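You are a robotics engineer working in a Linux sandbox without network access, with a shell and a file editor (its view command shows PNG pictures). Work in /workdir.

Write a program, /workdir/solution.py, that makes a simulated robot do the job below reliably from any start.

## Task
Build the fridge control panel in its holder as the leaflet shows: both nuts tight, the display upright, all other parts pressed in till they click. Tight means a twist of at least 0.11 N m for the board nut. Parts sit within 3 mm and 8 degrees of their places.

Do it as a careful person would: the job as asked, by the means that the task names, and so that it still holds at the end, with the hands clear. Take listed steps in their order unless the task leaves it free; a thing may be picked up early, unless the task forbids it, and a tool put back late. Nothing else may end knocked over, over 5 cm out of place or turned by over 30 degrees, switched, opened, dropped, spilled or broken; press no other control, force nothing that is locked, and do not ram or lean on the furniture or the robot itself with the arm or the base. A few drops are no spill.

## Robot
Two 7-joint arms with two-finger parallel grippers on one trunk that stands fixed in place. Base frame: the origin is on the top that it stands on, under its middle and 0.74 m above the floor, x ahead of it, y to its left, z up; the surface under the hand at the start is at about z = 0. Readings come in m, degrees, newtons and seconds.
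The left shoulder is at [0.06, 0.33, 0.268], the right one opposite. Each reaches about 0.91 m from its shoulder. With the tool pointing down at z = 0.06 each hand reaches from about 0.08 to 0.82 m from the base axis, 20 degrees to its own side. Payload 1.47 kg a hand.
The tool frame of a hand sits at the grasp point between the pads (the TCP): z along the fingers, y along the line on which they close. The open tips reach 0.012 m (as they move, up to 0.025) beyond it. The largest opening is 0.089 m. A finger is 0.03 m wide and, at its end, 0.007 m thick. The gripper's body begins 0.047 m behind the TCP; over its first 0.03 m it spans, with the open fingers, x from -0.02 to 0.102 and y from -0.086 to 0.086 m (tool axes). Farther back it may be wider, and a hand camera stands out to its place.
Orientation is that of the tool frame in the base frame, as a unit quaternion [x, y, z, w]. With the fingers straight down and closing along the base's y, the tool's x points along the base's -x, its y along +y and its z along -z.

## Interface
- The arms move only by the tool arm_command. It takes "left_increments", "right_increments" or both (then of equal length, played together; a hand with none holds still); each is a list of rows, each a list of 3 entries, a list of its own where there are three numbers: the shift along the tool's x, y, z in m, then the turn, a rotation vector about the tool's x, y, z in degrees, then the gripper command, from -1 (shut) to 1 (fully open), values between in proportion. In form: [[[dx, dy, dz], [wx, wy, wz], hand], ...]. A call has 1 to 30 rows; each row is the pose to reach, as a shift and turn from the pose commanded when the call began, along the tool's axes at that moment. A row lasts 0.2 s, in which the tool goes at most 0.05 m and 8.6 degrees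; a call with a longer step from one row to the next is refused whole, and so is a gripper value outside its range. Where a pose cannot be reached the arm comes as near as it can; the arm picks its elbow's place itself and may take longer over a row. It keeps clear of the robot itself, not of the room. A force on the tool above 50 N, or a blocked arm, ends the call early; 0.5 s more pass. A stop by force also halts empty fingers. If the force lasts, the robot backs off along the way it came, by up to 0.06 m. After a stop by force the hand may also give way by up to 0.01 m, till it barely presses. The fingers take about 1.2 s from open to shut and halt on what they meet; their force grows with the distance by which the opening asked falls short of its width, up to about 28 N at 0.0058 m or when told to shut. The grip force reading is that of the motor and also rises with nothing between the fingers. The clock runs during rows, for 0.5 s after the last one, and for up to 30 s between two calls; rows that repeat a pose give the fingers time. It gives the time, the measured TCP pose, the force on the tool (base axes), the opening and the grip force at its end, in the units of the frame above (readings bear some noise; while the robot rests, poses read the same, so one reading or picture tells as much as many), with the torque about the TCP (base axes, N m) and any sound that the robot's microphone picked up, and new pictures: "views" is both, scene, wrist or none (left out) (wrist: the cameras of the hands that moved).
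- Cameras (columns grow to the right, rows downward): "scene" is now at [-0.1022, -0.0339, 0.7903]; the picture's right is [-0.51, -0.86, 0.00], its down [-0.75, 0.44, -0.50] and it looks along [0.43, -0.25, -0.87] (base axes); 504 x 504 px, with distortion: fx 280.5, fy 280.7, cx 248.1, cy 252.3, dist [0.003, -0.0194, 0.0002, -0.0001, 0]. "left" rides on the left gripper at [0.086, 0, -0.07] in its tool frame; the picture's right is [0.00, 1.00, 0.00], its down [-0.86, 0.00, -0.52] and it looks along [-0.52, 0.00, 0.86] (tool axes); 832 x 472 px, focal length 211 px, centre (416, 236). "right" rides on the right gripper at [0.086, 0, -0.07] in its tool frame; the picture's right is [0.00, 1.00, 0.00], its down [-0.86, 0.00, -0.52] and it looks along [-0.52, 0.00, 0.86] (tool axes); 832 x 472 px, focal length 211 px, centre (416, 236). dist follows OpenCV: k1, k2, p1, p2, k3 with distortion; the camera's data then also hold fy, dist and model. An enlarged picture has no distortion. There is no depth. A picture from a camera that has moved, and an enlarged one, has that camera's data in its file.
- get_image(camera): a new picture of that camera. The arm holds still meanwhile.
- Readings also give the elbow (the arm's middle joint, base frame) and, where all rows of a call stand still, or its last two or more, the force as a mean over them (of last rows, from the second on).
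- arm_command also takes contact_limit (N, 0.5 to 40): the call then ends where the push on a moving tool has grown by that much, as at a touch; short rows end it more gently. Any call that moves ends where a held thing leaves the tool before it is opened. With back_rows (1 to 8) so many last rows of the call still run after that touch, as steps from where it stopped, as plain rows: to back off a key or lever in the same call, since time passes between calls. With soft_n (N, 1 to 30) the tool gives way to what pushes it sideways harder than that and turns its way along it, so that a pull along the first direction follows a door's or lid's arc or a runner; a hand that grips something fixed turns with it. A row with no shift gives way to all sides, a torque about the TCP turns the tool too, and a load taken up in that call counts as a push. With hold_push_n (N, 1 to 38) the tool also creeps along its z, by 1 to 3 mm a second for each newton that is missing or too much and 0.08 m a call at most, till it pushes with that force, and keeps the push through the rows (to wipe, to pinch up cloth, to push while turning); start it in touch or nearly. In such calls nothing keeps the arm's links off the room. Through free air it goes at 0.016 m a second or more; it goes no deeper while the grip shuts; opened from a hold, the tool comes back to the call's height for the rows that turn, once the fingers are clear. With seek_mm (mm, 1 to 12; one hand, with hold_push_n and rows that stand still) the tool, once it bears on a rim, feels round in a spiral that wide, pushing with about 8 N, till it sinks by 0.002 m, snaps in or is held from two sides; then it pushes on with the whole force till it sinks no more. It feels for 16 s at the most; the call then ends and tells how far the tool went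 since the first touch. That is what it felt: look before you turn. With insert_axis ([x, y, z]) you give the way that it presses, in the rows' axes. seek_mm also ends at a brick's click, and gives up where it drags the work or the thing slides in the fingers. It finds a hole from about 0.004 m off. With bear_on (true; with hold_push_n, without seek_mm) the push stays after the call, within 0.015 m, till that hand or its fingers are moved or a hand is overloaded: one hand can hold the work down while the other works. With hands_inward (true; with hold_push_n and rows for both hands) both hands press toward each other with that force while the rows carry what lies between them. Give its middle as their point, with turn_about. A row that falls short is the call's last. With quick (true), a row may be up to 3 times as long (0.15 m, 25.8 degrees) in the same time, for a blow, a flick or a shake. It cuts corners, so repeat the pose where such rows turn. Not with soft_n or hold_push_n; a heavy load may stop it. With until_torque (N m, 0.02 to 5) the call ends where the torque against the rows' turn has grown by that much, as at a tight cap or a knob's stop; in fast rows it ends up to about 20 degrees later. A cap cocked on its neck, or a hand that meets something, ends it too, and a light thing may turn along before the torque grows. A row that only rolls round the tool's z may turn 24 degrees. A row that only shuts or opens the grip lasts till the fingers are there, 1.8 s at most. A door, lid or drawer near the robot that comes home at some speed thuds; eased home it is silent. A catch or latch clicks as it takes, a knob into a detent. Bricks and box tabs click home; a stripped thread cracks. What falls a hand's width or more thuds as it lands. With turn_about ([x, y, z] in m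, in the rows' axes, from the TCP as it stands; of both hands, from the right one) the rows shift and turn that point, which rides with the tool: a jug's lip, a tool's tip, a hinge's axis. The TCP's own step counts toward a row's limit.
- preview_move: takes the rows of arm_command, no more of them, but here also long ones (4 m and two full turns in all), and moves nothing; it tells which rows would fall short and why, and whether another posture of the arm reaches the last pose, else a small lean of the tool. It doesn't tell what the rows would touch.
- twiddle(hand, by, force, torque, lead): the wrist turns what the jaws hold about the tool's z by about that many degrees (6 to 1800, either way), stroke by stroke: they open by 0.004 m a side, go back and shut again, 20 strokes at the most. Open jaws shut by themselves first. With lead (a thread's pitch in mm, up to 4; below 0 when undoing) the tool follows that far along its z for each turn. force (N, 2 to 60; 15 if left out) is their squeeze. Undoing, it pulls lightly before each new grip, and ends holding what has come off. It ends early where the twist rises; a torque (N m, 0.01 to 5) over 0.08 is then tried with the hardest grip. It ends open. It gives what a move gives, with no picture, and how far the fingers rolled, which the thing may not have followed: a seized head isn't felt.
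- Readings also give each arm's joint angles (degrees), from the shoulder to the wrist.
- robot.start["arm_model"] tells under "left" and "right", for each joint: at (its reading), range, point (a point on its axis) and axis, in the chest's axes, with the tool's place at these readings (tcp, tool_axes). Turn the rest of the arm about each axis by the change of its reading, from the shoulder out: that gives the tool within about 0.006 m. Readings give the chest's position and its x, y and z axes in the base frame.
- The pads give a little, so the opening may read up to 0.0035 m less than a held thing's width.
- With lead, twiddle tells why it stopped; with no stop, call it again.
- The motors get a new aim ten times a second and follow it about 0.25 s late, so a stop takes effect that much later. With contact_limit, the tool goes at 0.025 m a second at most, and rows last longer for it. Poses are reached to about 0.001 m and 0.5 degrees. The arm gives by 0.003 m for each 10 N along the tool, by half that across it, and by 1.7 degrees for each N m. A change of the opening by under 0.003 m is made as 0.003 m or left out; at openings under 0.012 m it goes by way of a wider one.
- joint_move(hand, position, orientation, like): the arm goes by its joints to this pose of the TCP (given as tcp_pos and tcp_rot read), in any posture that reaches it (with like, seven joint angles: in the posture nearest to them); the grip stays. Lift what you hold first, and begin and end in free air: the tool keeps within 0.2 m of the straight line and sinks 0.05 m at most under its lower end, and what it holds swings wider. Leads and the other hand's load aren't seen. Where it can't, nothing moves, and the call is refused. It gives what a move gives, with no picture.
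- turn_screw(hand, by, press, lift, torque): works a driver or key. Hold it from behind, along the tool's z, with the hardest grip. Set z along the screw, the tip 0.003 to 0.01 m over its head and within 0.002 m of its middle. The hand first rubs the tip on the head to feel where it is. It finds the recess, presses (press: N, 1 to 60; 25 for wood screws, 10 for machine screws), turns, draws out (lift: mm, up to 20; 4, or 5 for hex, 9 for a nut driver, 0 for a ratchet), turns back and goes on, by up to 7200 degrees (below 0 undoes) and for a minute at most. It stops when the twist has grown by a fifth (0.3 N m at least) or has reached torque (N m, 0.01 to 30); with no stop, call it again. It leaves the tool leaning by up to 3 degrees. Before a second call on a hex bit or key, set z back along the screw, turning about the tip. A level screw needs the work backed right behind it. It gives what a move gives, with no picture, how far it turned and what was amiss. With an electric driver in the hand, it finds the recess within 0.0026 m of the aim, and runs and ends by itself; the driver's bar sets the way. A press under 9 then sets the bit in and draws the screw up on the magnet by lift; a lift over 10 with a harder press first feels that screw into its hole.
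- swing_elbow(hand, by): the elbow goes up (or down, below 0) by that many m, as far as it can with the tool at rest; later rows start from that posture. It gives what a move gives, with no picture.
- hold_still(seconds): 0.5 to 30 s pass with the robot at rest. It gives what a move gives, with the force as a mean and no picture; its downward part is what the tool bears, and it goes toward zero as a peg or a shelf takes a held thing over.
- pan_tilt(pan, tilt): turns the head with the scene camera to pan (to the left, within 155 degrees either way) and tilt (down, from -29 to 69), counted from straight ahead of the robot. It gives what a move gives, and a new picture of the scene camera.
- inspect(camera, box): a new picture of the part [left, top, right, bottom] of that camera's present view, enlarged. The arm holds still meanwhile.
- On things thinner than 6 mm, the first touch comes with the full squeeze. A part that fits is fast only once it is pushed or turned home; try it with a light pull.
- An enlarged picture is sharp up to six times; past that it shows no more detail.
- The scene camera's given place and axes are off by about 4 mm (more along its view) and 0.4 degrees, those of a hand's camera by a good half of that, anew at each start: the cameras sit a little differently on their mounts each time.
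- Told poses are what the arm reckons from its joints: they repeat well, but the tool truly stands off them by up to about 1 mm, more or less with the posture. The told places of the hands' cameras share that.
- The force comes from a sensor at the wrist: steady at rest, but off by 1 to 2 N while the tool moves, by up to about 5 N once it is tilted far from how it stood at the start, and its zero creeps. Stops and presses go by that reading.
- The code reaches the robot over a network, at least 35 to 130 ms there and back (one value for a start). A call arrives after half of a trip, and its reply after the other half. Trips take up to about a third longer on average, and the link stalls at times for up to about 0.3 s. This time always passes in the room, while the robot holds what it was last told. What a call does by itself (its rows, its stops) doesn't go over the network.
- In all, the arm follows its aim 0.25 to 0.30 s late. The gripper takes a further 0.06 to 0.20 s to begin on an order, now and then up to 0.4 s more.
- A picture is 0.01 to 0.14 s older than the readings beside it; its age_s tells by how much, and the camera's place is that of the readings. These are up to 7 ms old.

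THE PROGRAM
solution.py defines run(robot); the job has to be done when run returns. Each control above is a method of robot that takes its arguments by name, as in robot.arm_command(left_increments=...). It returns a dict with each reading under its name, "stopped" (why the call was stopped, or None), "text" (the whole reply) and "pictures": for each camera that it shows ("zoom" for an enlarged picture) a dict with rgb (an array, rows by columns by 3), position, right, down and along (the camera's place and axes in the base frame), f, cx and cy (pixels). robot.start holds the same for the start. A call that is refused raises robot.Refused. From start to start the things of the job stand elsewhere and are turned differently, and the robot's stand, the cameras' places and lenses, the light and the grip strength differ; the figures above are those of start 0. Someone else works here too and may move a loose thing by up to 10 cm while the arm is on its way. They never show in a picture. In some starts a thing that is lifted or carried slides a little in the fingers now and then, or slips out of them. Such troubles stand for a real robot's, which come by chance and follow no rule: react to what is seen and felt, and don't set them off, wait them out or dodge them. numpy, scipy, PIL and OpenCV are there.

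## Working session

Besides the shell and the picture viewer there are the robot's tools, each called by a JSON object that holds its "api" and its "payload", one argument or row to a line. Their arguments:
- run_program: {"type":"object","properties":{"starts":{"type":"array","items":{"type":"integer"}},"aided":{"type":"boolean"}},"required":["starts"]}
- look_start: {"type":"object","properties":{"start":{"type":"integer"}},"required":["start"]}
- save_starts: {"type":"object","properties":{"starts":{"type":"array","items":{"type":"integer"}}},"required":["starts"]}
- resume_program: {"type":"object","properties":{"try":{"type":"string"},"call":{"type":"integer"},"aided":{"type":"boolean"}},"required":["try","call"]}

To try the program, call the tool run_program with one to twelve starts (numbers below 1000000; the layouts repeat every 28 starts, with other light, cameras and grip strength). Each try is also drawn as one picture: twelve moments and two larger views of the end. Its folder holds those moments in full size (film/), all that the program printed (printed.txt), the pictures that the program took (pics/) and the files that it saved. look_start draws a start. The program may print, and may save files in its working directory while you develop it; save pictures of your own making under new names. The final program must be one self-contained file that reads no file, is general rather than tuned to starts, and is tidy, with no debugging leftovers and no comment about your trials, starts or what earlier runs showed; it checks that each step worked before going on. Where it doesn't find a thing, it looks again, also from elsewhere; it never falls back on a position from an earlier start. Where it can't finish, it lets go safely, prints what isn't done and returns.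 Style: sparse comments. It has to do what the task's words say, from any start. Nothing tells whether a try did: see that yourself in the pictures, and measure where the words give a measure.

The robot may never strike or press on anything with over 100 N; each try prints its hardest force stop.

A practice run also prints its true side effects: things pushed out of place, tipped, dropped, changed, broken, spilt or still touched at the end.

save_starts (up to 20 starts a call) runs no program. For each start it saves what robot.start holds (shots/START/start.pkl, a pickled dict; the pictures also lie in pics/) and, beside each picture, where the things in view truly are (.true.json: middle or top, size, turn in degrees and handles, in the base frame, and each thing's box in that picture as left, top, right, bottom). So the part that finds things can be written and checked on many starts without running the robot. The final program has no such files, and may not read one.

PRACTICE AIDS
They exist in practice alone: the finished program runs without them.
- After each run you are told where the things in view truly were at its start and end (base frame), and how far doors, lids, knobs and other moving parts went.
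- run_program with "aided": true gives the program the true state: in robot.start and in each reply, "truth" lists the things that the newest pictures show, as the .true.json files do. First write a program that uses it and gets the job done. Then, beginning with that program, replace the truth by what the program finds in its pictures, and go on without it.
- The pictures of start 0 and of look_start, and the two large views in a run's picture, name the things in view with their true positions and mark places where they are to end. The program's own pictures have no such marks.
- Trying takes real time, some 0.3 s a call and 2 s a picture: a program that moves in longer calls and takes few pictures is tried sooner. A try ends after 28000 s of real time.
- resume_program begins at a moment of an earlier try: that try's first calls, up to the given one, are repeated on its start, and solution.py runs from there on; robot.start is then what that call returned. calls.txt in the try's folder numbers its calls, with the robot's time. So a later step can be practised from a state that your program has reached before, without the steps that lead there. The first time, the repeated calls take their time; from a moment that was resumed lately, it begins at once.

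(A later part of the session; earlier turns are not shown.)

```bash
cd /workdir && ls src dev && wc -l src/* && cat dev/build.sh
```

```text
dev:
armtest.py
around.sh
build.sh
common.py
d1.py
d2.py
d3.py
dims.py
dr.py
e1.py
e10.py
e11.py
e2.py
e22.py
e23.py
e24.py
e3.py
e30.py
e31.py
e4.py
e5.py
e6.py
e7.py
e8.py
e9.py
ed.py
f1.py
f2.py
f3.py
f4.py
f5.py
f6.py
f7.py
h1.py
h2.py
h3.py
h4.py
h5.py
h6.py
lay.py
lib0.py
lib1.py
lib2.py
logs.py
logwrap.py
m1.py
m2.py
m3.py
m4.py
m5.py
m6.py
m7.py
m8.py
model.pkl
model_const.py
mounts.pkl
p1.py
p2.py
pall.sh
q1.py
rect.py
rp.py
sc.py
sc2.py
sc3.py
sheet.py
show.py
smoke.py
spy.py
sv.py
t1.py
t2.py
tr.sh
truth.py
w1.py

src:
00_head.py
10_fit.py
12_shapes.py
14_kinds.py
15_find.py
20_kinematics.py
25_space.py
30_arm.py
35_pilot.py
40_bench.py
50_handling.py
60_job.py
    94 src/00_head.py
   323 src/10_fit.py
   111 src/12_shapes.py
   127 src/14_kinds.py
   163 src/15_find.py
    94 src/20_kinematics.py
   188 src/25_space.py
   150 src/30_arm.py
   104 src/35_pilot.py
   207 src/40_bench.py
   281 src/50_handling.py
   325 src/60_job.py
  2167 total
#!/bin/bash
# build.sh [extra dev files...] : solution.py = src + extras
cd /workdir; cat src/*.py "$@" > solution.py; python -m py_compile solution.py
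```

```bash
cd /workdir && cat src/60_job.py
```

```text
# ---------------------------------------------------------------- the job

NUT_WIDTH, NUT_OPENING = 0.02, 0.0255
PITCH = 0.8 * MM
SWEEP = 36  # degrees; a wider stroke would take the fingers into the parts on the board
TWIST = 0.18  # N m


@dataclass
class Seat:
    """Where a part belongs on its base, in mm: the place along it and the height of the part's foot when home.

    proud: how much higher it stands when merely put in. rim: how much higher it stands if it has missed.
    pin: the shape of a pin that it goes onto, and the height of that shape.
    """
    base: Thing
    along: float
    height: float
    proud: float
    rim: float
    pin: tuple = None

    @property
    def pose(self):
        return self.base.pose @ Pose((self.along * MM, 0, self.height * MM))


class Builder(Handler):
    def __init__(self, robot):
        super().__init__(robot)
        self.seats = {self.board: Seat(self.holder, 0, 26, 0, 9),
                      self.nuts[0]: Seat(self.board, STUDS[1], 2.5, 5.5, 10, (STUD, 2)),
                      self.nuts[1]: Seat(self.board, STUDS[0], 2.5, 5.5, 10, (STUD, 2)),
                      self.fuse: Seat(self.board, -98, 9, 4, 8),
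                      self.buzzer: Seat(self.board, -32, 3, 2, 5),
                      self.relay: Seat(self.board, -62, 3, 2, 5),
                      self.display: Seat(self.board, 12, 3, 2, 5),
                      self.cover: Seat(self.holder, 0, 18, 1, 5.3),
                      **{cap: Seat(self.cover, along, 28, 1, 6, (STEM, 34)) for cap, along in zip(self.caps, KEYS)}}

    def heard(self, sound):
        return sum(sound in each for each in self.link.sounds)

    def measure_plate(self, way):
        """A long part hides its seat, so the empty hand looks at that first, from where it will be with the part."""
        arm, plate = self.active, self.holder.pose
        arm.set_grip(FULL_OPENING)
        self.travel(arm, self.space(arm, air=0.005), [way.last])
        arm.settle(arm.tool.shifted(plate.R[:, 0] * 0.035 * np.sign(plate.R[:, 0] @ arm.tool.R[:, 0]) + EZ * 0.015))
        shape = NUT_PAIR if self.board.fitted else PLATE
        view = self.close_view(arm, plate(HOLDER.corners()), self.panel)
        pose, fit = fit_pose([view], shape, plate, LEVEL, (0.003, 0.003, 0.001, 0.01),
                             [(4 * MM, 0.7 * MM)] * 2 + [(0, 1), (0.015, 0.005)])
        if fit.score > 0.5:
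            self.holder.pose = Pose.flat(*pose.p[:2], 0, pose.yaw)
        elif not (self.cover if self.board.fitted else self.board).strayed:
            raise Trouble('the back plate is not in sight')

    def measure_hold(self, view):
        """Finds the held thing in a view and returns its pose."""
        kind, pose = self.held.kind, view.tool @ self.hold
        if kind.long:
            swivel = 0.08 * self.held.grip.levels
            search = [(8 * MM, MM), (0, 1), (4 * MM, 2 * MM), (0, 1), (0.06, 0.008), (swivel, 0.008)]
            pose, fit = fit_pose([view], kind.shape, pose, FREE, (0.004, 0.001, 0.002, 0.01, 0.03, 0.01 + swivel), search,
                                 Pose.flat(*pose.p, pose.yaw), reach=np.array([2, 1.2, 0.7, 0.5]) * MM)
        else:
            spread, search = (0.003, 0.0005, 0.002, 0.01 if kind.turns else 1e-6), [(5 * MM, 0.5 * MM)] + [(0, 1)] * 3
            slides = np.arange(-1.5, 7, 1.5)
            fits = [fit_pose([view], kind.shape, pose.shifted(-EZ * slide * MM), LEVEL, spread, search, Pose.flat(*pose.p, pose.yaw))
                    for slide in slides]
            pose, fit = fits[np.argmax([fit.score for _, fit in fits] - 0.008 * np.abs(slides))]
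        if fit.score < 0.35:
            raise Trouble(f'the {kind.name} has slid in the fingers')
        hold = view.tool.inv() @ pose
        if fit.score > self.hold_score - 0.1 or np.linalg.norm(hold.p - self.hold.p) > 1.5 * MM:
            self.hold, self.hold_score = hold, fit.score
        return view.tool @ self.hold

    def measure_base(self, view, base):
        pose, fit = fit_pose([view], base.kind.shape, base.pose, FLAT, (0.003, 0.003, 0.005), [(3 * MM, 0.6 * MM)] * 2 + [(0, 1)])
        if fit.score < 0.35:
            raise Trouble(f'the {base.kind.name} is not in its place')
        base.pose = pose

    def aim(self, seat, pin):
        """Looks at the held part and its seat; returns the tool pose that brings it home, and the pin's offset."""
        thing, base = self.held, seat.base
        self.check_hold()
        points = np.vstack([seat.pose(thing.kind.corners(0.025)), thing.pose(thing.kind.corners(0.005))])
        view = self.close_view(self.active, points, [thing, base, self.holder])
        view = view.behind([(thing.kind.shape, self.measure_hold(view))])
        if not thing.kind.long:
            self.measure_base(view, base)
        if seat.pin and pin is None:
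            expected = base.pose @ Pose((seat.along * MM, 0, seat.pin[1] * MM))
            pose, fit = fit_pose([view], seat.pin[0], expected, (0, 1), (0.001, 0.001), [(1.6 * MM, 0.4 * MM)] * 2,
                                 reach=(0.7 * MM, 0.5 * MM))
            pin = (pose.p - expected.p) * (fit.score > 0.5)
        pin = np.zeros(3) if pin is None else pin
        return seat.pose.shifted(pin) @ self.hold.inv(), pin

    def lower(self, seat):
        """Puts the held part into its seat, where it is left in the grip."""
        arm, thing = self.active, self.held
        hover = (max(seat.rim, 13 * thing.kind.long) + 4) * MM
        goal, pin = self.aim(seat, None)
        for shift in ((0, 0), (0, 0), (1, 0), (-1, 0), (0, 1), (0, -1)):
            arm.settle(goal.shifted(EZ * hover))
            goal, pin = self.aim(seat, pin)
            arm.settle(goal.shifted(EZ * hover + seat.pose.R @ (*shift, 0) * MM))
            above = arm.sink(hover + MM, 0.001, 3) - MM
            self.check_hold()
            if above < (seat.proud + seat.rim) / 2 * MM:
                return
            arm.shift(EZ * (hover - above), 0.004)
        raise Misfit(f'the {thing.kind.name} does not go into its place')

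    def push(self, forces):
        """Pushes harder and harder; tells whether something clicked home."""
        arm, before = self.active, self.heard('snap')
        start = arm.tool.p
        for force in forces:
            arm.rest(6, hold_push_n=force)
            if self.heard('snap') > before:
                break
            if np.linalg.norm((arm.tool.p - start)[:2]) > 5 * MM:
                break
        arm.shift(EZ * (force * 0.3 - 0.5) * MM)
        return self.heard('snap') > before

    def go_over(self, thing, seat):
        """Takes the shut fingers to above a part in its seat; returns the tool pose at which they touch it when it is home."""
        arm = self.active
        self.rise()
        arm.set_grip(0)
        top = seat.pose((-0.03 * thing.kind.long, 0, thing.kind.height + tip_depth(0)))
        headings = seat.pose.yaw + np.array([0, np.pi]) + np.pi / 2 * (thing is self.fuse)
        tools = [Pose(top, tool_down(heading)) for heading in headings]
        space = self.space(arm, self.panel + [thing])
        postures, cost, index = space.approaches(tools, self.ceiling() - top[2] + 0.032, arm.joints)
        order = np.argsort(cost + space.distance(postures, arm.joints))
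        return tools[index[order[self.travel(arm, self.space(arm), postures[order])]]]

    def touch(self, thing, seat):
        """Puts the shut fingers on a part in its seat; returns by how much it stands above its home."""
        arm, hover = self.active, (seat.rim + 3) * MM
        arm.settle(self.go_over(thing, seat).shifted(EZ * hover))
        above = arm.sink(hover + 4 * MM, 0.001, 2) - 4 * MM
        if above < -2.5 * MM:
            thing.pose = seat.pose
            self.lose(thing, 'is not in its place')
        return above

    def centre_fuse(self, seat):
        """Nudges the fuse, which lies on its clips, till it is between their end stops."""
        arm, fuse, length = self.active, self.fuse, FUSE.size[0] * MM
        upright = self.go_over(fuse, seat).R
        for _ in range(3):
            view = self.close_view(arm, seat.pose(FUSE.corners(0.03)), [fuse, self.board, self.holder])
            self.measure_base(view, self.board)
            lying = seat.pose.shifted(EZ * seat.proud * MM)
            fuse.pose, fit = refine([view], FUSE, lying, 3 * MM)
            along, across, _ = lying.inv()(fuse.pose.p)
            if fit.score < 0.5 or abs(across) > 3 * MM:
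                self.lose(fuse, 'is not on its clips')
            if abs(along) < 0.5 * MM:
                return
            side = np.sign(along)
            arm.set_grip(length + 0.014)
            arm.settle(Pose(lying((-side * MM, 0, 12.5 * MM + tip_depth(length))), upright))
            if arm.sink(0.01, 0.002, 3) < 2 * MM:
                arm.set_grip(length - 0.5 * MM - 2 * side * lying.inv()(arm.tool(EZ * tip_depth(length)))[0])
                arm.set_grip(length + 0.014)
            self.rise()

    def stroke(self, end, pace, torque):
        """Takes a new grip of a nut and turns it up to a tool pose; tells whether the twist rose by torque before that."""
        arm, down = self.active, EZ * MM
        back, forth = (np.r_[np.arange(step, SWEEP, step), SWEEP, SWEEP] for step in (18, pace))
        arm.command([(0 * EZ, 0 * EZ, NUT_OPENING), *((-down, -EZ * angle, NUT_OPENING) for angle in back), (-down, -EZ * SWEEP, 0)])
        if arm.opening < NUT_WIDTH - 4.5 * MM:
            raise Trouble('the nut has come off its stud')
        stopped = arm.command([(down, EZ * angle, 0) for angle in forth], until_torque=torque)['stopped']
        if stopped:
            arm.set_grip(NUT_OPENING)
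            arm.settle(end)
        return bool(stopped)

    def tighten(self, end, free):
        """Turns a nut, briskly for the first free degrees, till it has borne the twist twice; tells whether it has."""
        stops = 0
        for turned in range(0, free + 1200, SWEEP):
            pace, torque = (2, TWIST) if stops else (18 if turned < free else 6, 0.1)
            stops = stops + 1 if self.stroke(end, pace, torque) else 0
            if stops == 3:
                break
        self.active.set_grip(NUT_OPENING)
        return stops == 3

    def screw(self, nut, seat):
        """Runs a nut that sits on its stud down and tightens it."""
        arm = self.active
        arm.move(arm.tool @ Pose(R=turn(EZ * np.radians(SWEEP / 2))))
        end = arm.tool.shifted(EZ * (seat.pose.p[2] + 4.5 * MM + tip_depth(NUT_WIDTH) - arm.tool.p[2]))
        self.release(NUT_OPENING)
        above = seat.proud * MM
        for _ in range(3):
            arm.settle(end)
            tight = self.tighten(end, int(max(above - 1.4 * MM, 0) / PITCH * 360))
            above = self.touch(nut, seat)
            if tight and above < 1.8 * MM:
                return
            if not tight and above > (seat.proud - 1) * MM:
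                nut.pose = seat.pose.shifted(EZ * above)
                raise Misfit('the nut does not take the thread')
            self.rise()
            arm.set_grip(NUT_OPENING)
            arm.settle(end.shifted(EZ * 0.02))
        raise GiveUp('a nut does not get tight')

    def press(self, thing, seat):
        """Presses a part home with the finger tips."""
        for _ in range(3 if thing is self.fuse else 1):
            if thing is self.fuse:
                self.centre_fuse(seat)
            above = self.touch(thing, seat)
            if above > (seat.proud + seat.rim + 2) / 2 * MM:
                thing.pose = seat.pose.shifted(EZ * min(above, seat.rim * MM))
                raise Trouble(f'the {thing.kind.name} sits askew')
            if self.push((12, 20, 28, 37)):
                return
        thing.pose = seat.pose.shifted(EZ * seat.proud * MM)
        raise Misfit(f'the {thing.kind.name} does not click')

    def confirm(self, thing, seat):
        """Checks in a picture that a part is in its seat."""
        self.rise()
        kind = thing.kind
        view = self.close_view(self.active, seat.pose(kind.corners(0.02)), [thing, seat.base, self.holder])
        pose, fit = refine([view], kind, seat.pose, 3 * MM)
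        if fit.score < 0.35 or np.linalg.norm(pose.p - seat.pose.p) > 4.5 * MM or pose.tilt > 0.03:
            thing.pose = pose
            raise Trouble(f'the {kind.name} does not sit in its place')
        thing.pose = Pose.flat(*pose.p[:2], seat.pose.p[2], pose.yaw)

    def fell_home(self, thing):
        """Whether a long part that was lost above its seat has dropped into it."""
        seat, kind, last = self.seats[thing], thing.kind, self.last_seen.get(thing)
        if not kind.long or last is None or np.linalg.norm((last.p - seat.pose.p)[:2]) > 0.03:
            return False
        view = self.close_view(self.active, seat.pose(kind.corners(0.02)), [thing, self.holder])
        pose, fit = refine([view], kind, seat.pose, 3 * MM)
        return fit.score > 0.55 and np.linalg.norm(pose.p - seat.pose.p) < 3.5 * MM and pose.tilt < 0.02

    def insert(self, thing):
        """Brings a part into its seat and lets go of it; tells whether it is fast."""
        seat, kind = self.seats[thing], thing.kind
        self.fetch(thing, [seat.pose], self.measure_plate if kind.long else lambda way: None)
        self.lower(seat)
        if kind is NUT:
            self.screw(thing, seat)
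            return True
        clicked = kind not in (BOARD, FUSE) and self.push((9, 16))
        self.release(thing.width + min(thing.grip.spare, 8) * MM)
        return clicked

    def fit(self, thing, upside_down):
        seat, lost, fast = self.seats[thing], not thing.pose, False
        try:
            if not (lost and self.fell_home(thing)):
                if lost:
                    self.search(thing)
                if thing.strayed and not thing.kind.long:
                    self.stand_up(thing, upside_down, lost)
                fast = self.insert(thing)
        except Stuck:
            fast = self.touch(thing, seat) < MM
        thing.pose = seat.pose
        if not fast and thing is not self.board:
            self.press(thing, seat)
        self.confirm(thing, seat)
        thing.fitted = True

    def install(self, thing):
        """Fits a part, and starts again from wherever it is if that goes wrong."""
        upside_down, self.ghosts = False, []
        for _ in range(14):
            try:
                self.recover()
                return self.fit(thing, upside_down)
            except Trouble as trouble:
                print(f'Trying again: {trouble}.')
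                upside_down = isinstance(trouble, Misfit)
        raise GiveUp(f'the {thing.kind.name} could not be fitted')

    def build(self):
        self.prepare()
        for thing in self.seats:
            self.install(thing)

    def withdraw(self):
        """Lets go safely and takes the hand clear."""
        arm = self.active
        try:
            self.recover()
            self.park(arm)
        except Trouble:
            if self.holding():
                arm.sink(max(self.held.pose.p[2], 0) + 0.005, 0.003, 2)
                self.release()
                arm.shift(EZ * 0.05)


def run(robot):
    builder = Builder(robot)
    try:
        builder.build()
        print('The panel is built.')
    except (GiveUp, Trouble) as reason:
        left = ', '.join(thing.kind.name for thing in builder.seats if not thing.fitted)
        print(f'Stopped, because {reason}. Not fitted: {left}.')
    builder.withdraw()
```

```bash
cd /workdir && cat src/50_handling.py
```

```text
# ---------------------------------------------------------------- taking things and putting them down

STANCES = [  # lean in degrees and sideways shift in mm; the plainest first
    [(0, 0)], [(25, 0)], [(-20, 0)], [(0, 11), (0, -11)], [(45, 0), (-35, 0)], [(53, 0), (61, 0)]]
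TIPPING = (0, 58, 0)  # heading, lean and shift


def grasp(thing, grip, stance):
    """The tool's pose in the frame of a thing; if it leans, the edge of each pad slopes across the thing."""
    width, along, tip = np.array([grip.width, grip.along, grip.tip]) * MM
    heading, lean = np.radians([stance[0] + grip.heading, stance[1]])
    R, side = tool_down(heading) @ turn(EY * lean), -np.sign(lean)
    slope = np.tan(abs(lean))
    low = max(min(tip, 3 * MM), tip - min(8 * MM, 0.02 * slope), MM - thing.pose.p[2])
    behind = side * max((tip - low) / slope, 3.3 * MM) if lean else (stance[2] - 0.9 * bool(stance[2])) * MM
    corner = (along + behind * np.cos(heading), behind * np.sin(heading), low)
    return Pose(corner - R @ ((0.9 + 15.8 * side) * abs(side) * MM, 0, tip_depth(width)), R)


def alike(a, b):
    """Whether two tool poses put the fingers in the same places."""
    return np.linalg.norm(a.p - b.p) < 0.012 and abs(a.R[:, 1] @ b.R[:, 1]) > 0.95 and a.R[:, 2] @ b.R[:, 2] > 0.98


@dataclass
class Way:
    """A way to take a thing: the postures above it and above its target, and the grasp after a turn that keeps its look."""
    first: np.ndarray
    last: np.ndarray
    label: Pose
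    grasp: Pose


class Handler(Bench):
    def __init__(self, robot):
        super().__init__(robot)
        self.held = self.hold = self.origin = None
        self.hold_score = 0.0
        self.failed = []  # tool poses at which a grasp has failed

    @property
    def panel(self):
        return [thing for thing in self.things if thing.fitted]

    def ceiling(self, skip=None):
        """A height that clears all things on the bench."""
        blocks = [block for thing in self.known([skip or self.held]) for block in thing.blocks()]
        return max((block.pose.p[2] + np.abs(block.pose.R[2]) @ block.half for block in blocks), default=0) + 0.012

    def rest_of(self, thing):
        """A list with the fuse's rest, if the thing lies in that or has just been taken from it."""
        source, rest = self.origin if thing is self.held else thing.pose, self.fuse_rest
        return [rest] if thing is self.fuse and rest.pose and np.linalg.norm(source.p - rest.pose(FUSE_IN_REST.p)) < 0.007 else []

    def grip_space(self, thing, foot):
        """The free space of the hand round a thing whose foot is at the given height."""
        return self.space(self.active, [thing] + self.rest_of(thing) + (self.panel if foot > 0.015 else []), thing.opening)

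    def over(self, thing, tools, foot, near):
        """Postures above tool poses at which the thing's foot is at the given height, their cost and the poses' indices."""
        roll = 0.5 if thing.kind is NUT and foot > 0.02 else 0.0
        return self.grip_space(thing, foot).approaches(tools, max(self.ceiling(thing) - foot, 0.025), near, roll)

    def cramped(self, thing, tools):
        """How little room the open fingers have at tool poses."""
        fingers = hand_balls(thing.opening)[BODY:]
        balls = np.array([np.c_[tool(fingers[:, :3]), fingers[:, 3]] for tool in tools])
        gaps = block_gaps(balls, [block for other in self.known([thing] + self.rest_of(thing)) for block in other.blocks()])
        gaps = np.minimum(gaps, np.maximum(self.clutter.gap(balls) - balls[..., 3], balls[..., 2] - 0.016))
        return np.clip(1 - gaps.min(1) / 0.008, 0, 1.5) ** 2

    def has_failed(self, tool):
        return any(alike(tool, failed) for failed in self.failed)

    def ways(self, thing, stances, targets):
        """Ways in which the active arm can take a thing and bring it to a target, else to a stage; the best first."""
        arm, kind = self.active, thing.kind
        grasps = [grasp(thing, thing.grip, stance) for stance in stances]
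        labels = [Pose(R=turn(EZ * yaw)) for yaw in np.linspace(0, 2 * np.pi, kind.turns or 24, endpoint=False)]
        picks = [thing.pinched @ label @ each for each in grasps for label in labels]
        first, cost, i = self.over(thing, picks, thing.pose.p[2], arm.joints)
        if len(first) and targets is None:
            targets = self.handy_stages(thing)
        if not len(first) or not targets:
            return []
        last, end_cost, j = self.over(thing, [target @ each for each in grasps for target in targets], targets[0].p[2],
                                      first[cost.argmin()])
        space = self.space(arm)
        cost = cost + self.cramped(thing, picks)[i] + 0.2 * space.distance(first, arm.joints)
        cost[np.array([self.has_failed(pick) for pick in picks])[i]] = np.inf
        cost = cost[:, None] + end_cost + 0.8 * space.distance(first[:, None], last)
        cost[(i // len(labels))[:, None] != j // len(targets)] = np.inf
        return [Way(first[a], last[cost[a].argmin()], labels[i[a] % len(labels)], grasps[i[a] // len(labels)])
                for a in np.argsort(cost.min(1, initial=np.inf)) if np.isfinite(cost[a]).any()]

    def stages(self, thing):
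        """Poses in which a thing may be put down for a new grip."""
        yaws = 12 if thing.kind.tipping else 6
        return [Pose.flat(*spot[:2], 2 * MM * (thing is self.fuse), yaw)
                for spot in self.free_spots(thing, 12) for yaw in np.arange(yaws) * 2 * np.pi / yaws]

    def handy_stages(self, thing):
        """The stages from which the right hand can go on with ease; a long thing goes back to where it was."""
        if thing.kind.long or thing is self.held and self.rest_of(thing):
            return [self.origin]
        stages, staged = self.stages(thing), replace(thing, pose=Pose())
        _, staged.grip, stances, _ = next(option for option in self.options(staged) if option[3])
        tools = [stage @ grasp(staged, staged.grip, stance) for stage in stages for stance in stances]
        space = self.space(self.right, [thing], staged.opening)
        space.other = FEET[:1]
        _, cost, index = space.approaches(tools, self.ceiling(thing), self.right.joints)
        order = [i for i in index[np.argsort(cost)][np.sort(cost) < cost.min(initial=9) + 0.7] if not self.has_failed(tools[i])]
        return [stages[i] for i in sorted({i // len(stances) for i in order})[:24]]

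    def lose(self, thing, why='is not where it was seen'):
        if thing.strayed and not thing.kind.long:
            self.ghosts.append((thing.kind.screen(2), thing.pose))
        self.last_seen[thing], thing.pose = thing.pose, None
        raise Trouble(f'the {thing.kind.name} {why}')

    def sight(self, thing):
        """Measures a loose thing from above."""
        kind, before = thing.kind, thing.pose
        view = self.close_view(self.active, before(kind.corners(0.02)), [thing, self.fuse_rest])
        guesses = [before] + ([] if kind.long else lies(kind, before)[1:])
        _, pose, fit = best_fit([view], [(kind, guess) for guess in guesses], 5 * MM)
        if fit.score < 0.52:
            self.lose(thing)
        turned = wrap(pose.yaw - before.yaw, 2 * np.pi / max(kind.turns, 1))
        thing.pose = Pose(pose.p, turn(EZ * (before.yaw + turned - pose.yaw)) @ pose.R)
        if np.linalg.norm(pose.p - before.p) > 0.012 or abs(turned) > 0.3:
            raise Trouble(f'the {kind.name} has moved')

    def holding(self):
        return self.held is not None and -4.5 * MM < self.active.opening - self.held.width < 3 * MM

    def check_hold(self):
        self.held.pose = self.active.tool @ self.hold
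        if not self.holding():
            raise Trouble(f'the {self.held.kind.name} is not in the fingers')

    def take(self, thing, way):
        """Picks up the thing that the hand is above."""
        arm, kind = self.active, thing.kind
        self.sight(thing)
        goal = thing.pinched @ way.label @ way.grasp
        if self.grip_space(thing, thing.pose.p[2]).hand_clearance(goal.p[None], goal.R[None]) < -MM:
            raise Trouble(f'the {kind.name} needs another grip')
        self.failed.append(goal)
        back, on_panel = retreat(goal.p, goal.R), thing.pose.p[2] > 0.015
        arm.settle(goal.shifted(back * 0.018))
        unloaded = arm.load
        arm.sink(0.018, 0.003, 5)
        if back[:2].any():
            arm.move(goal, MM, contact_limit=5)
        miss = arm.tool.p - goal.p
        if miss[2] > (2.5 if on_panel else 1.5) * MM or np.linalg.norm(miss) > 6 * MM:
            raise Trouble(f'the fingers do not get round the {kind.name}')
        arm.set_grip(0)
        self.held, self.hold_score, self.origin = thing, 0.0, thing.pinched @ way.label
        self.hold = goal.shifted(miss - goal.R[:, 1] * (miss @ goal.R[:, 1])).inv() @ self.origin
        if not self.holding():
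            self.release()
            self.lose(thing)
        self.failed.pop()
        lift = max(self.ceiling() - thing.pose.p[2], 0.025)
        for height in [4 * MM] * int(on_panel) + [lift]:
            arm.move(goal.shifted(back * height), 0.01)
            if on_panel and arm.load - unloaded > 1.2 + kind.long:
                arm.sink(height, 0.002, 5)
                self.release()
                raise Stuck(f'the {kind.name} holds on to the panel')
        self.check_hold()

    def bring(self, targets, near):
        """Carries the held thing to above one of the targets, and returns that one."""
        arm, thing = self.active, self.held
        if not targets:
            raise Trouble(f'there is no room for the {thing.kind.name}')
        postures, cost, index = self.over(thing, [target @ self.hold.inv() for target in targets], targets[0].p[2], near)
        half = np.array(thing.kind.size[:2]) * MM / 2 + 3 * MM
        load = Block.between((*-half, 0), (*half, max(thing.kind.height, 0.02)), self.hold).balls(0.01)
        space = self.space(arm, [thing], load=load, air=0.004)
        order = np.argsort(cost + space.distance(postures, near))
        return targets[index[order[self.travel(arm, space, postures[order], self.check_hold)]]]

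    def release(self, opening=None):
        self.active.set_grip(opening or self.held.opening)
        self.held = None

    def rise(self):
        arm = self.active
        lowest = self.held.pose.p[2] if self.held else arm.tool.p[2] - 0.032
        if lowest < self.ceiling() - 2 * MM:
            arm.shift(retreat(arm.tool.p, arm.tool.R) * (self.ceiling() - lowest), 0.01)

    def set_down(self, target):
        arm, thing = self.active, self.held
        with contextlib.suppress(Trouble):
            arm.settle((target @ self.hold.inv()).shifted(EZ * 0.01))
        arm.sink(0.026, 0.0015, 3)
        self.check_hold()
        self.release()
        self.rise()

    def put_down(self, near):
        thing = self.held
        target = self.bring(self.handy_stages(thing), near)
        self.set_down(target)
        thing.pose = target.shifted(-EZ * target.p[2] * (target is not self.origin))

    def options(self, thing):
        """Arms, grips and stances for a thing, the handiest first, and whether each serves without a new grip."""
        kind = thing.kind
        options = [(self.right, kind.tipping, [TIPPING], True)] if kind.tipping and thing.pose.p[2] < 0.015 else []
        for (arm, spare), stances, grip in itertools.product(((self.right, 13), (self.right, 6), (self.left, 13)), STANCES, kind.grips):
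            plain = arm is self.right and stances is STANCES[0] and not kind.tipping
            direct = kind.long or not grip.heading and (stances[0][0] != 0 if kind is FUSE else plain)
            options.append((arm, replace(grip, spare=spare), [(heading, *stance) for heading in (0, 180) for stance in stances], direct))
        return sorted(options, key=lambda option: (option[1].levels, kind is FUSE and not option[3]))

    def approach(self, thing, targets, before):
        """Takes a hand to above a thing; returns the way to take it, and whether that suits the targets."""
        for arm, thing.grip, stances, direct in self.options(thing):
            self.use(arm)
            ways = self.ways(thing, stances, targets if direct else None)
            if ways:
                with contextlib.suppress(NoWay):
                    before(ways[0])
                    arm.set_grip(thing.opening)
                    return ways[self.travel(arm, self.space(arm, air=0.005), [way.first for way in ways])], direct
        self.failed.clear()
        self.lose(thing, 'is out of reach')

    def fetch(self, thing, targets, before=lambda way: None):
        """Takes a thing in a grip that suits its targets, if need be by way of a free spot, and brings it above one."""
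        for _ in range(2):
            way, direct = self.approach(thing, targets, before)
            self.take(thing, way)
            if direct:
                return self.bring(targets, way.last)
            self.put_down(way.last)
        raise Trouble(f'the {thing.kind.name} is hard to get at')

    def tip_over(self, thing):
        """Gives a fallen thing a quarter turn: from upside down onto its side, or from there upright."""
        forms, turned = FORMS[thing.kind.name], quarter_turns(thing.kind, 1)
        target = self.fetch(thing, [(stage @ turned).shifted(EZ * 0.012) for stage in self.stages(thing)])
        self.set_down(target)
        stand = target @ turned.inv()
        thing.kind = forms[forms.index(thing.kind) - 1]
        thing.pose = Pose.flat(*stand.p[:2], 0, stand.yaw + np.pi / 2 * (thing.kind is forms[0]))

    def stand_up(self, thing, upside_down, examined):
        """Sets a thing upright; upside_down tells that it may be so, though it does not look it."""
        if upside_down and thing.kind.name in FORMS:
            thing.kind = FORMS[thing.kind.name][2]
        for _ in range(5):
            if not examined and not self.examine(thing, thing.pose):
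                self.lose(thing)
            if not thing.kind.tipping:
                return
            self.tip_over(thing)
            examined = False
        raise Trouble(f'the {thing.kind.name} does not stay upright')

    def recover(self):
        """Leaves the hand empty and above the things."""
        arm, thing = self.active, self.held
        if thing:
            thing.pose = arm.tool @ self.hold
        if self.holding():
            self.rise()
            self.put_down(arm.joints)
            return
        if thing:
            self.last_seen[thing], thing.pose = thing.pose, None
            self.release()
        self.rise()
```

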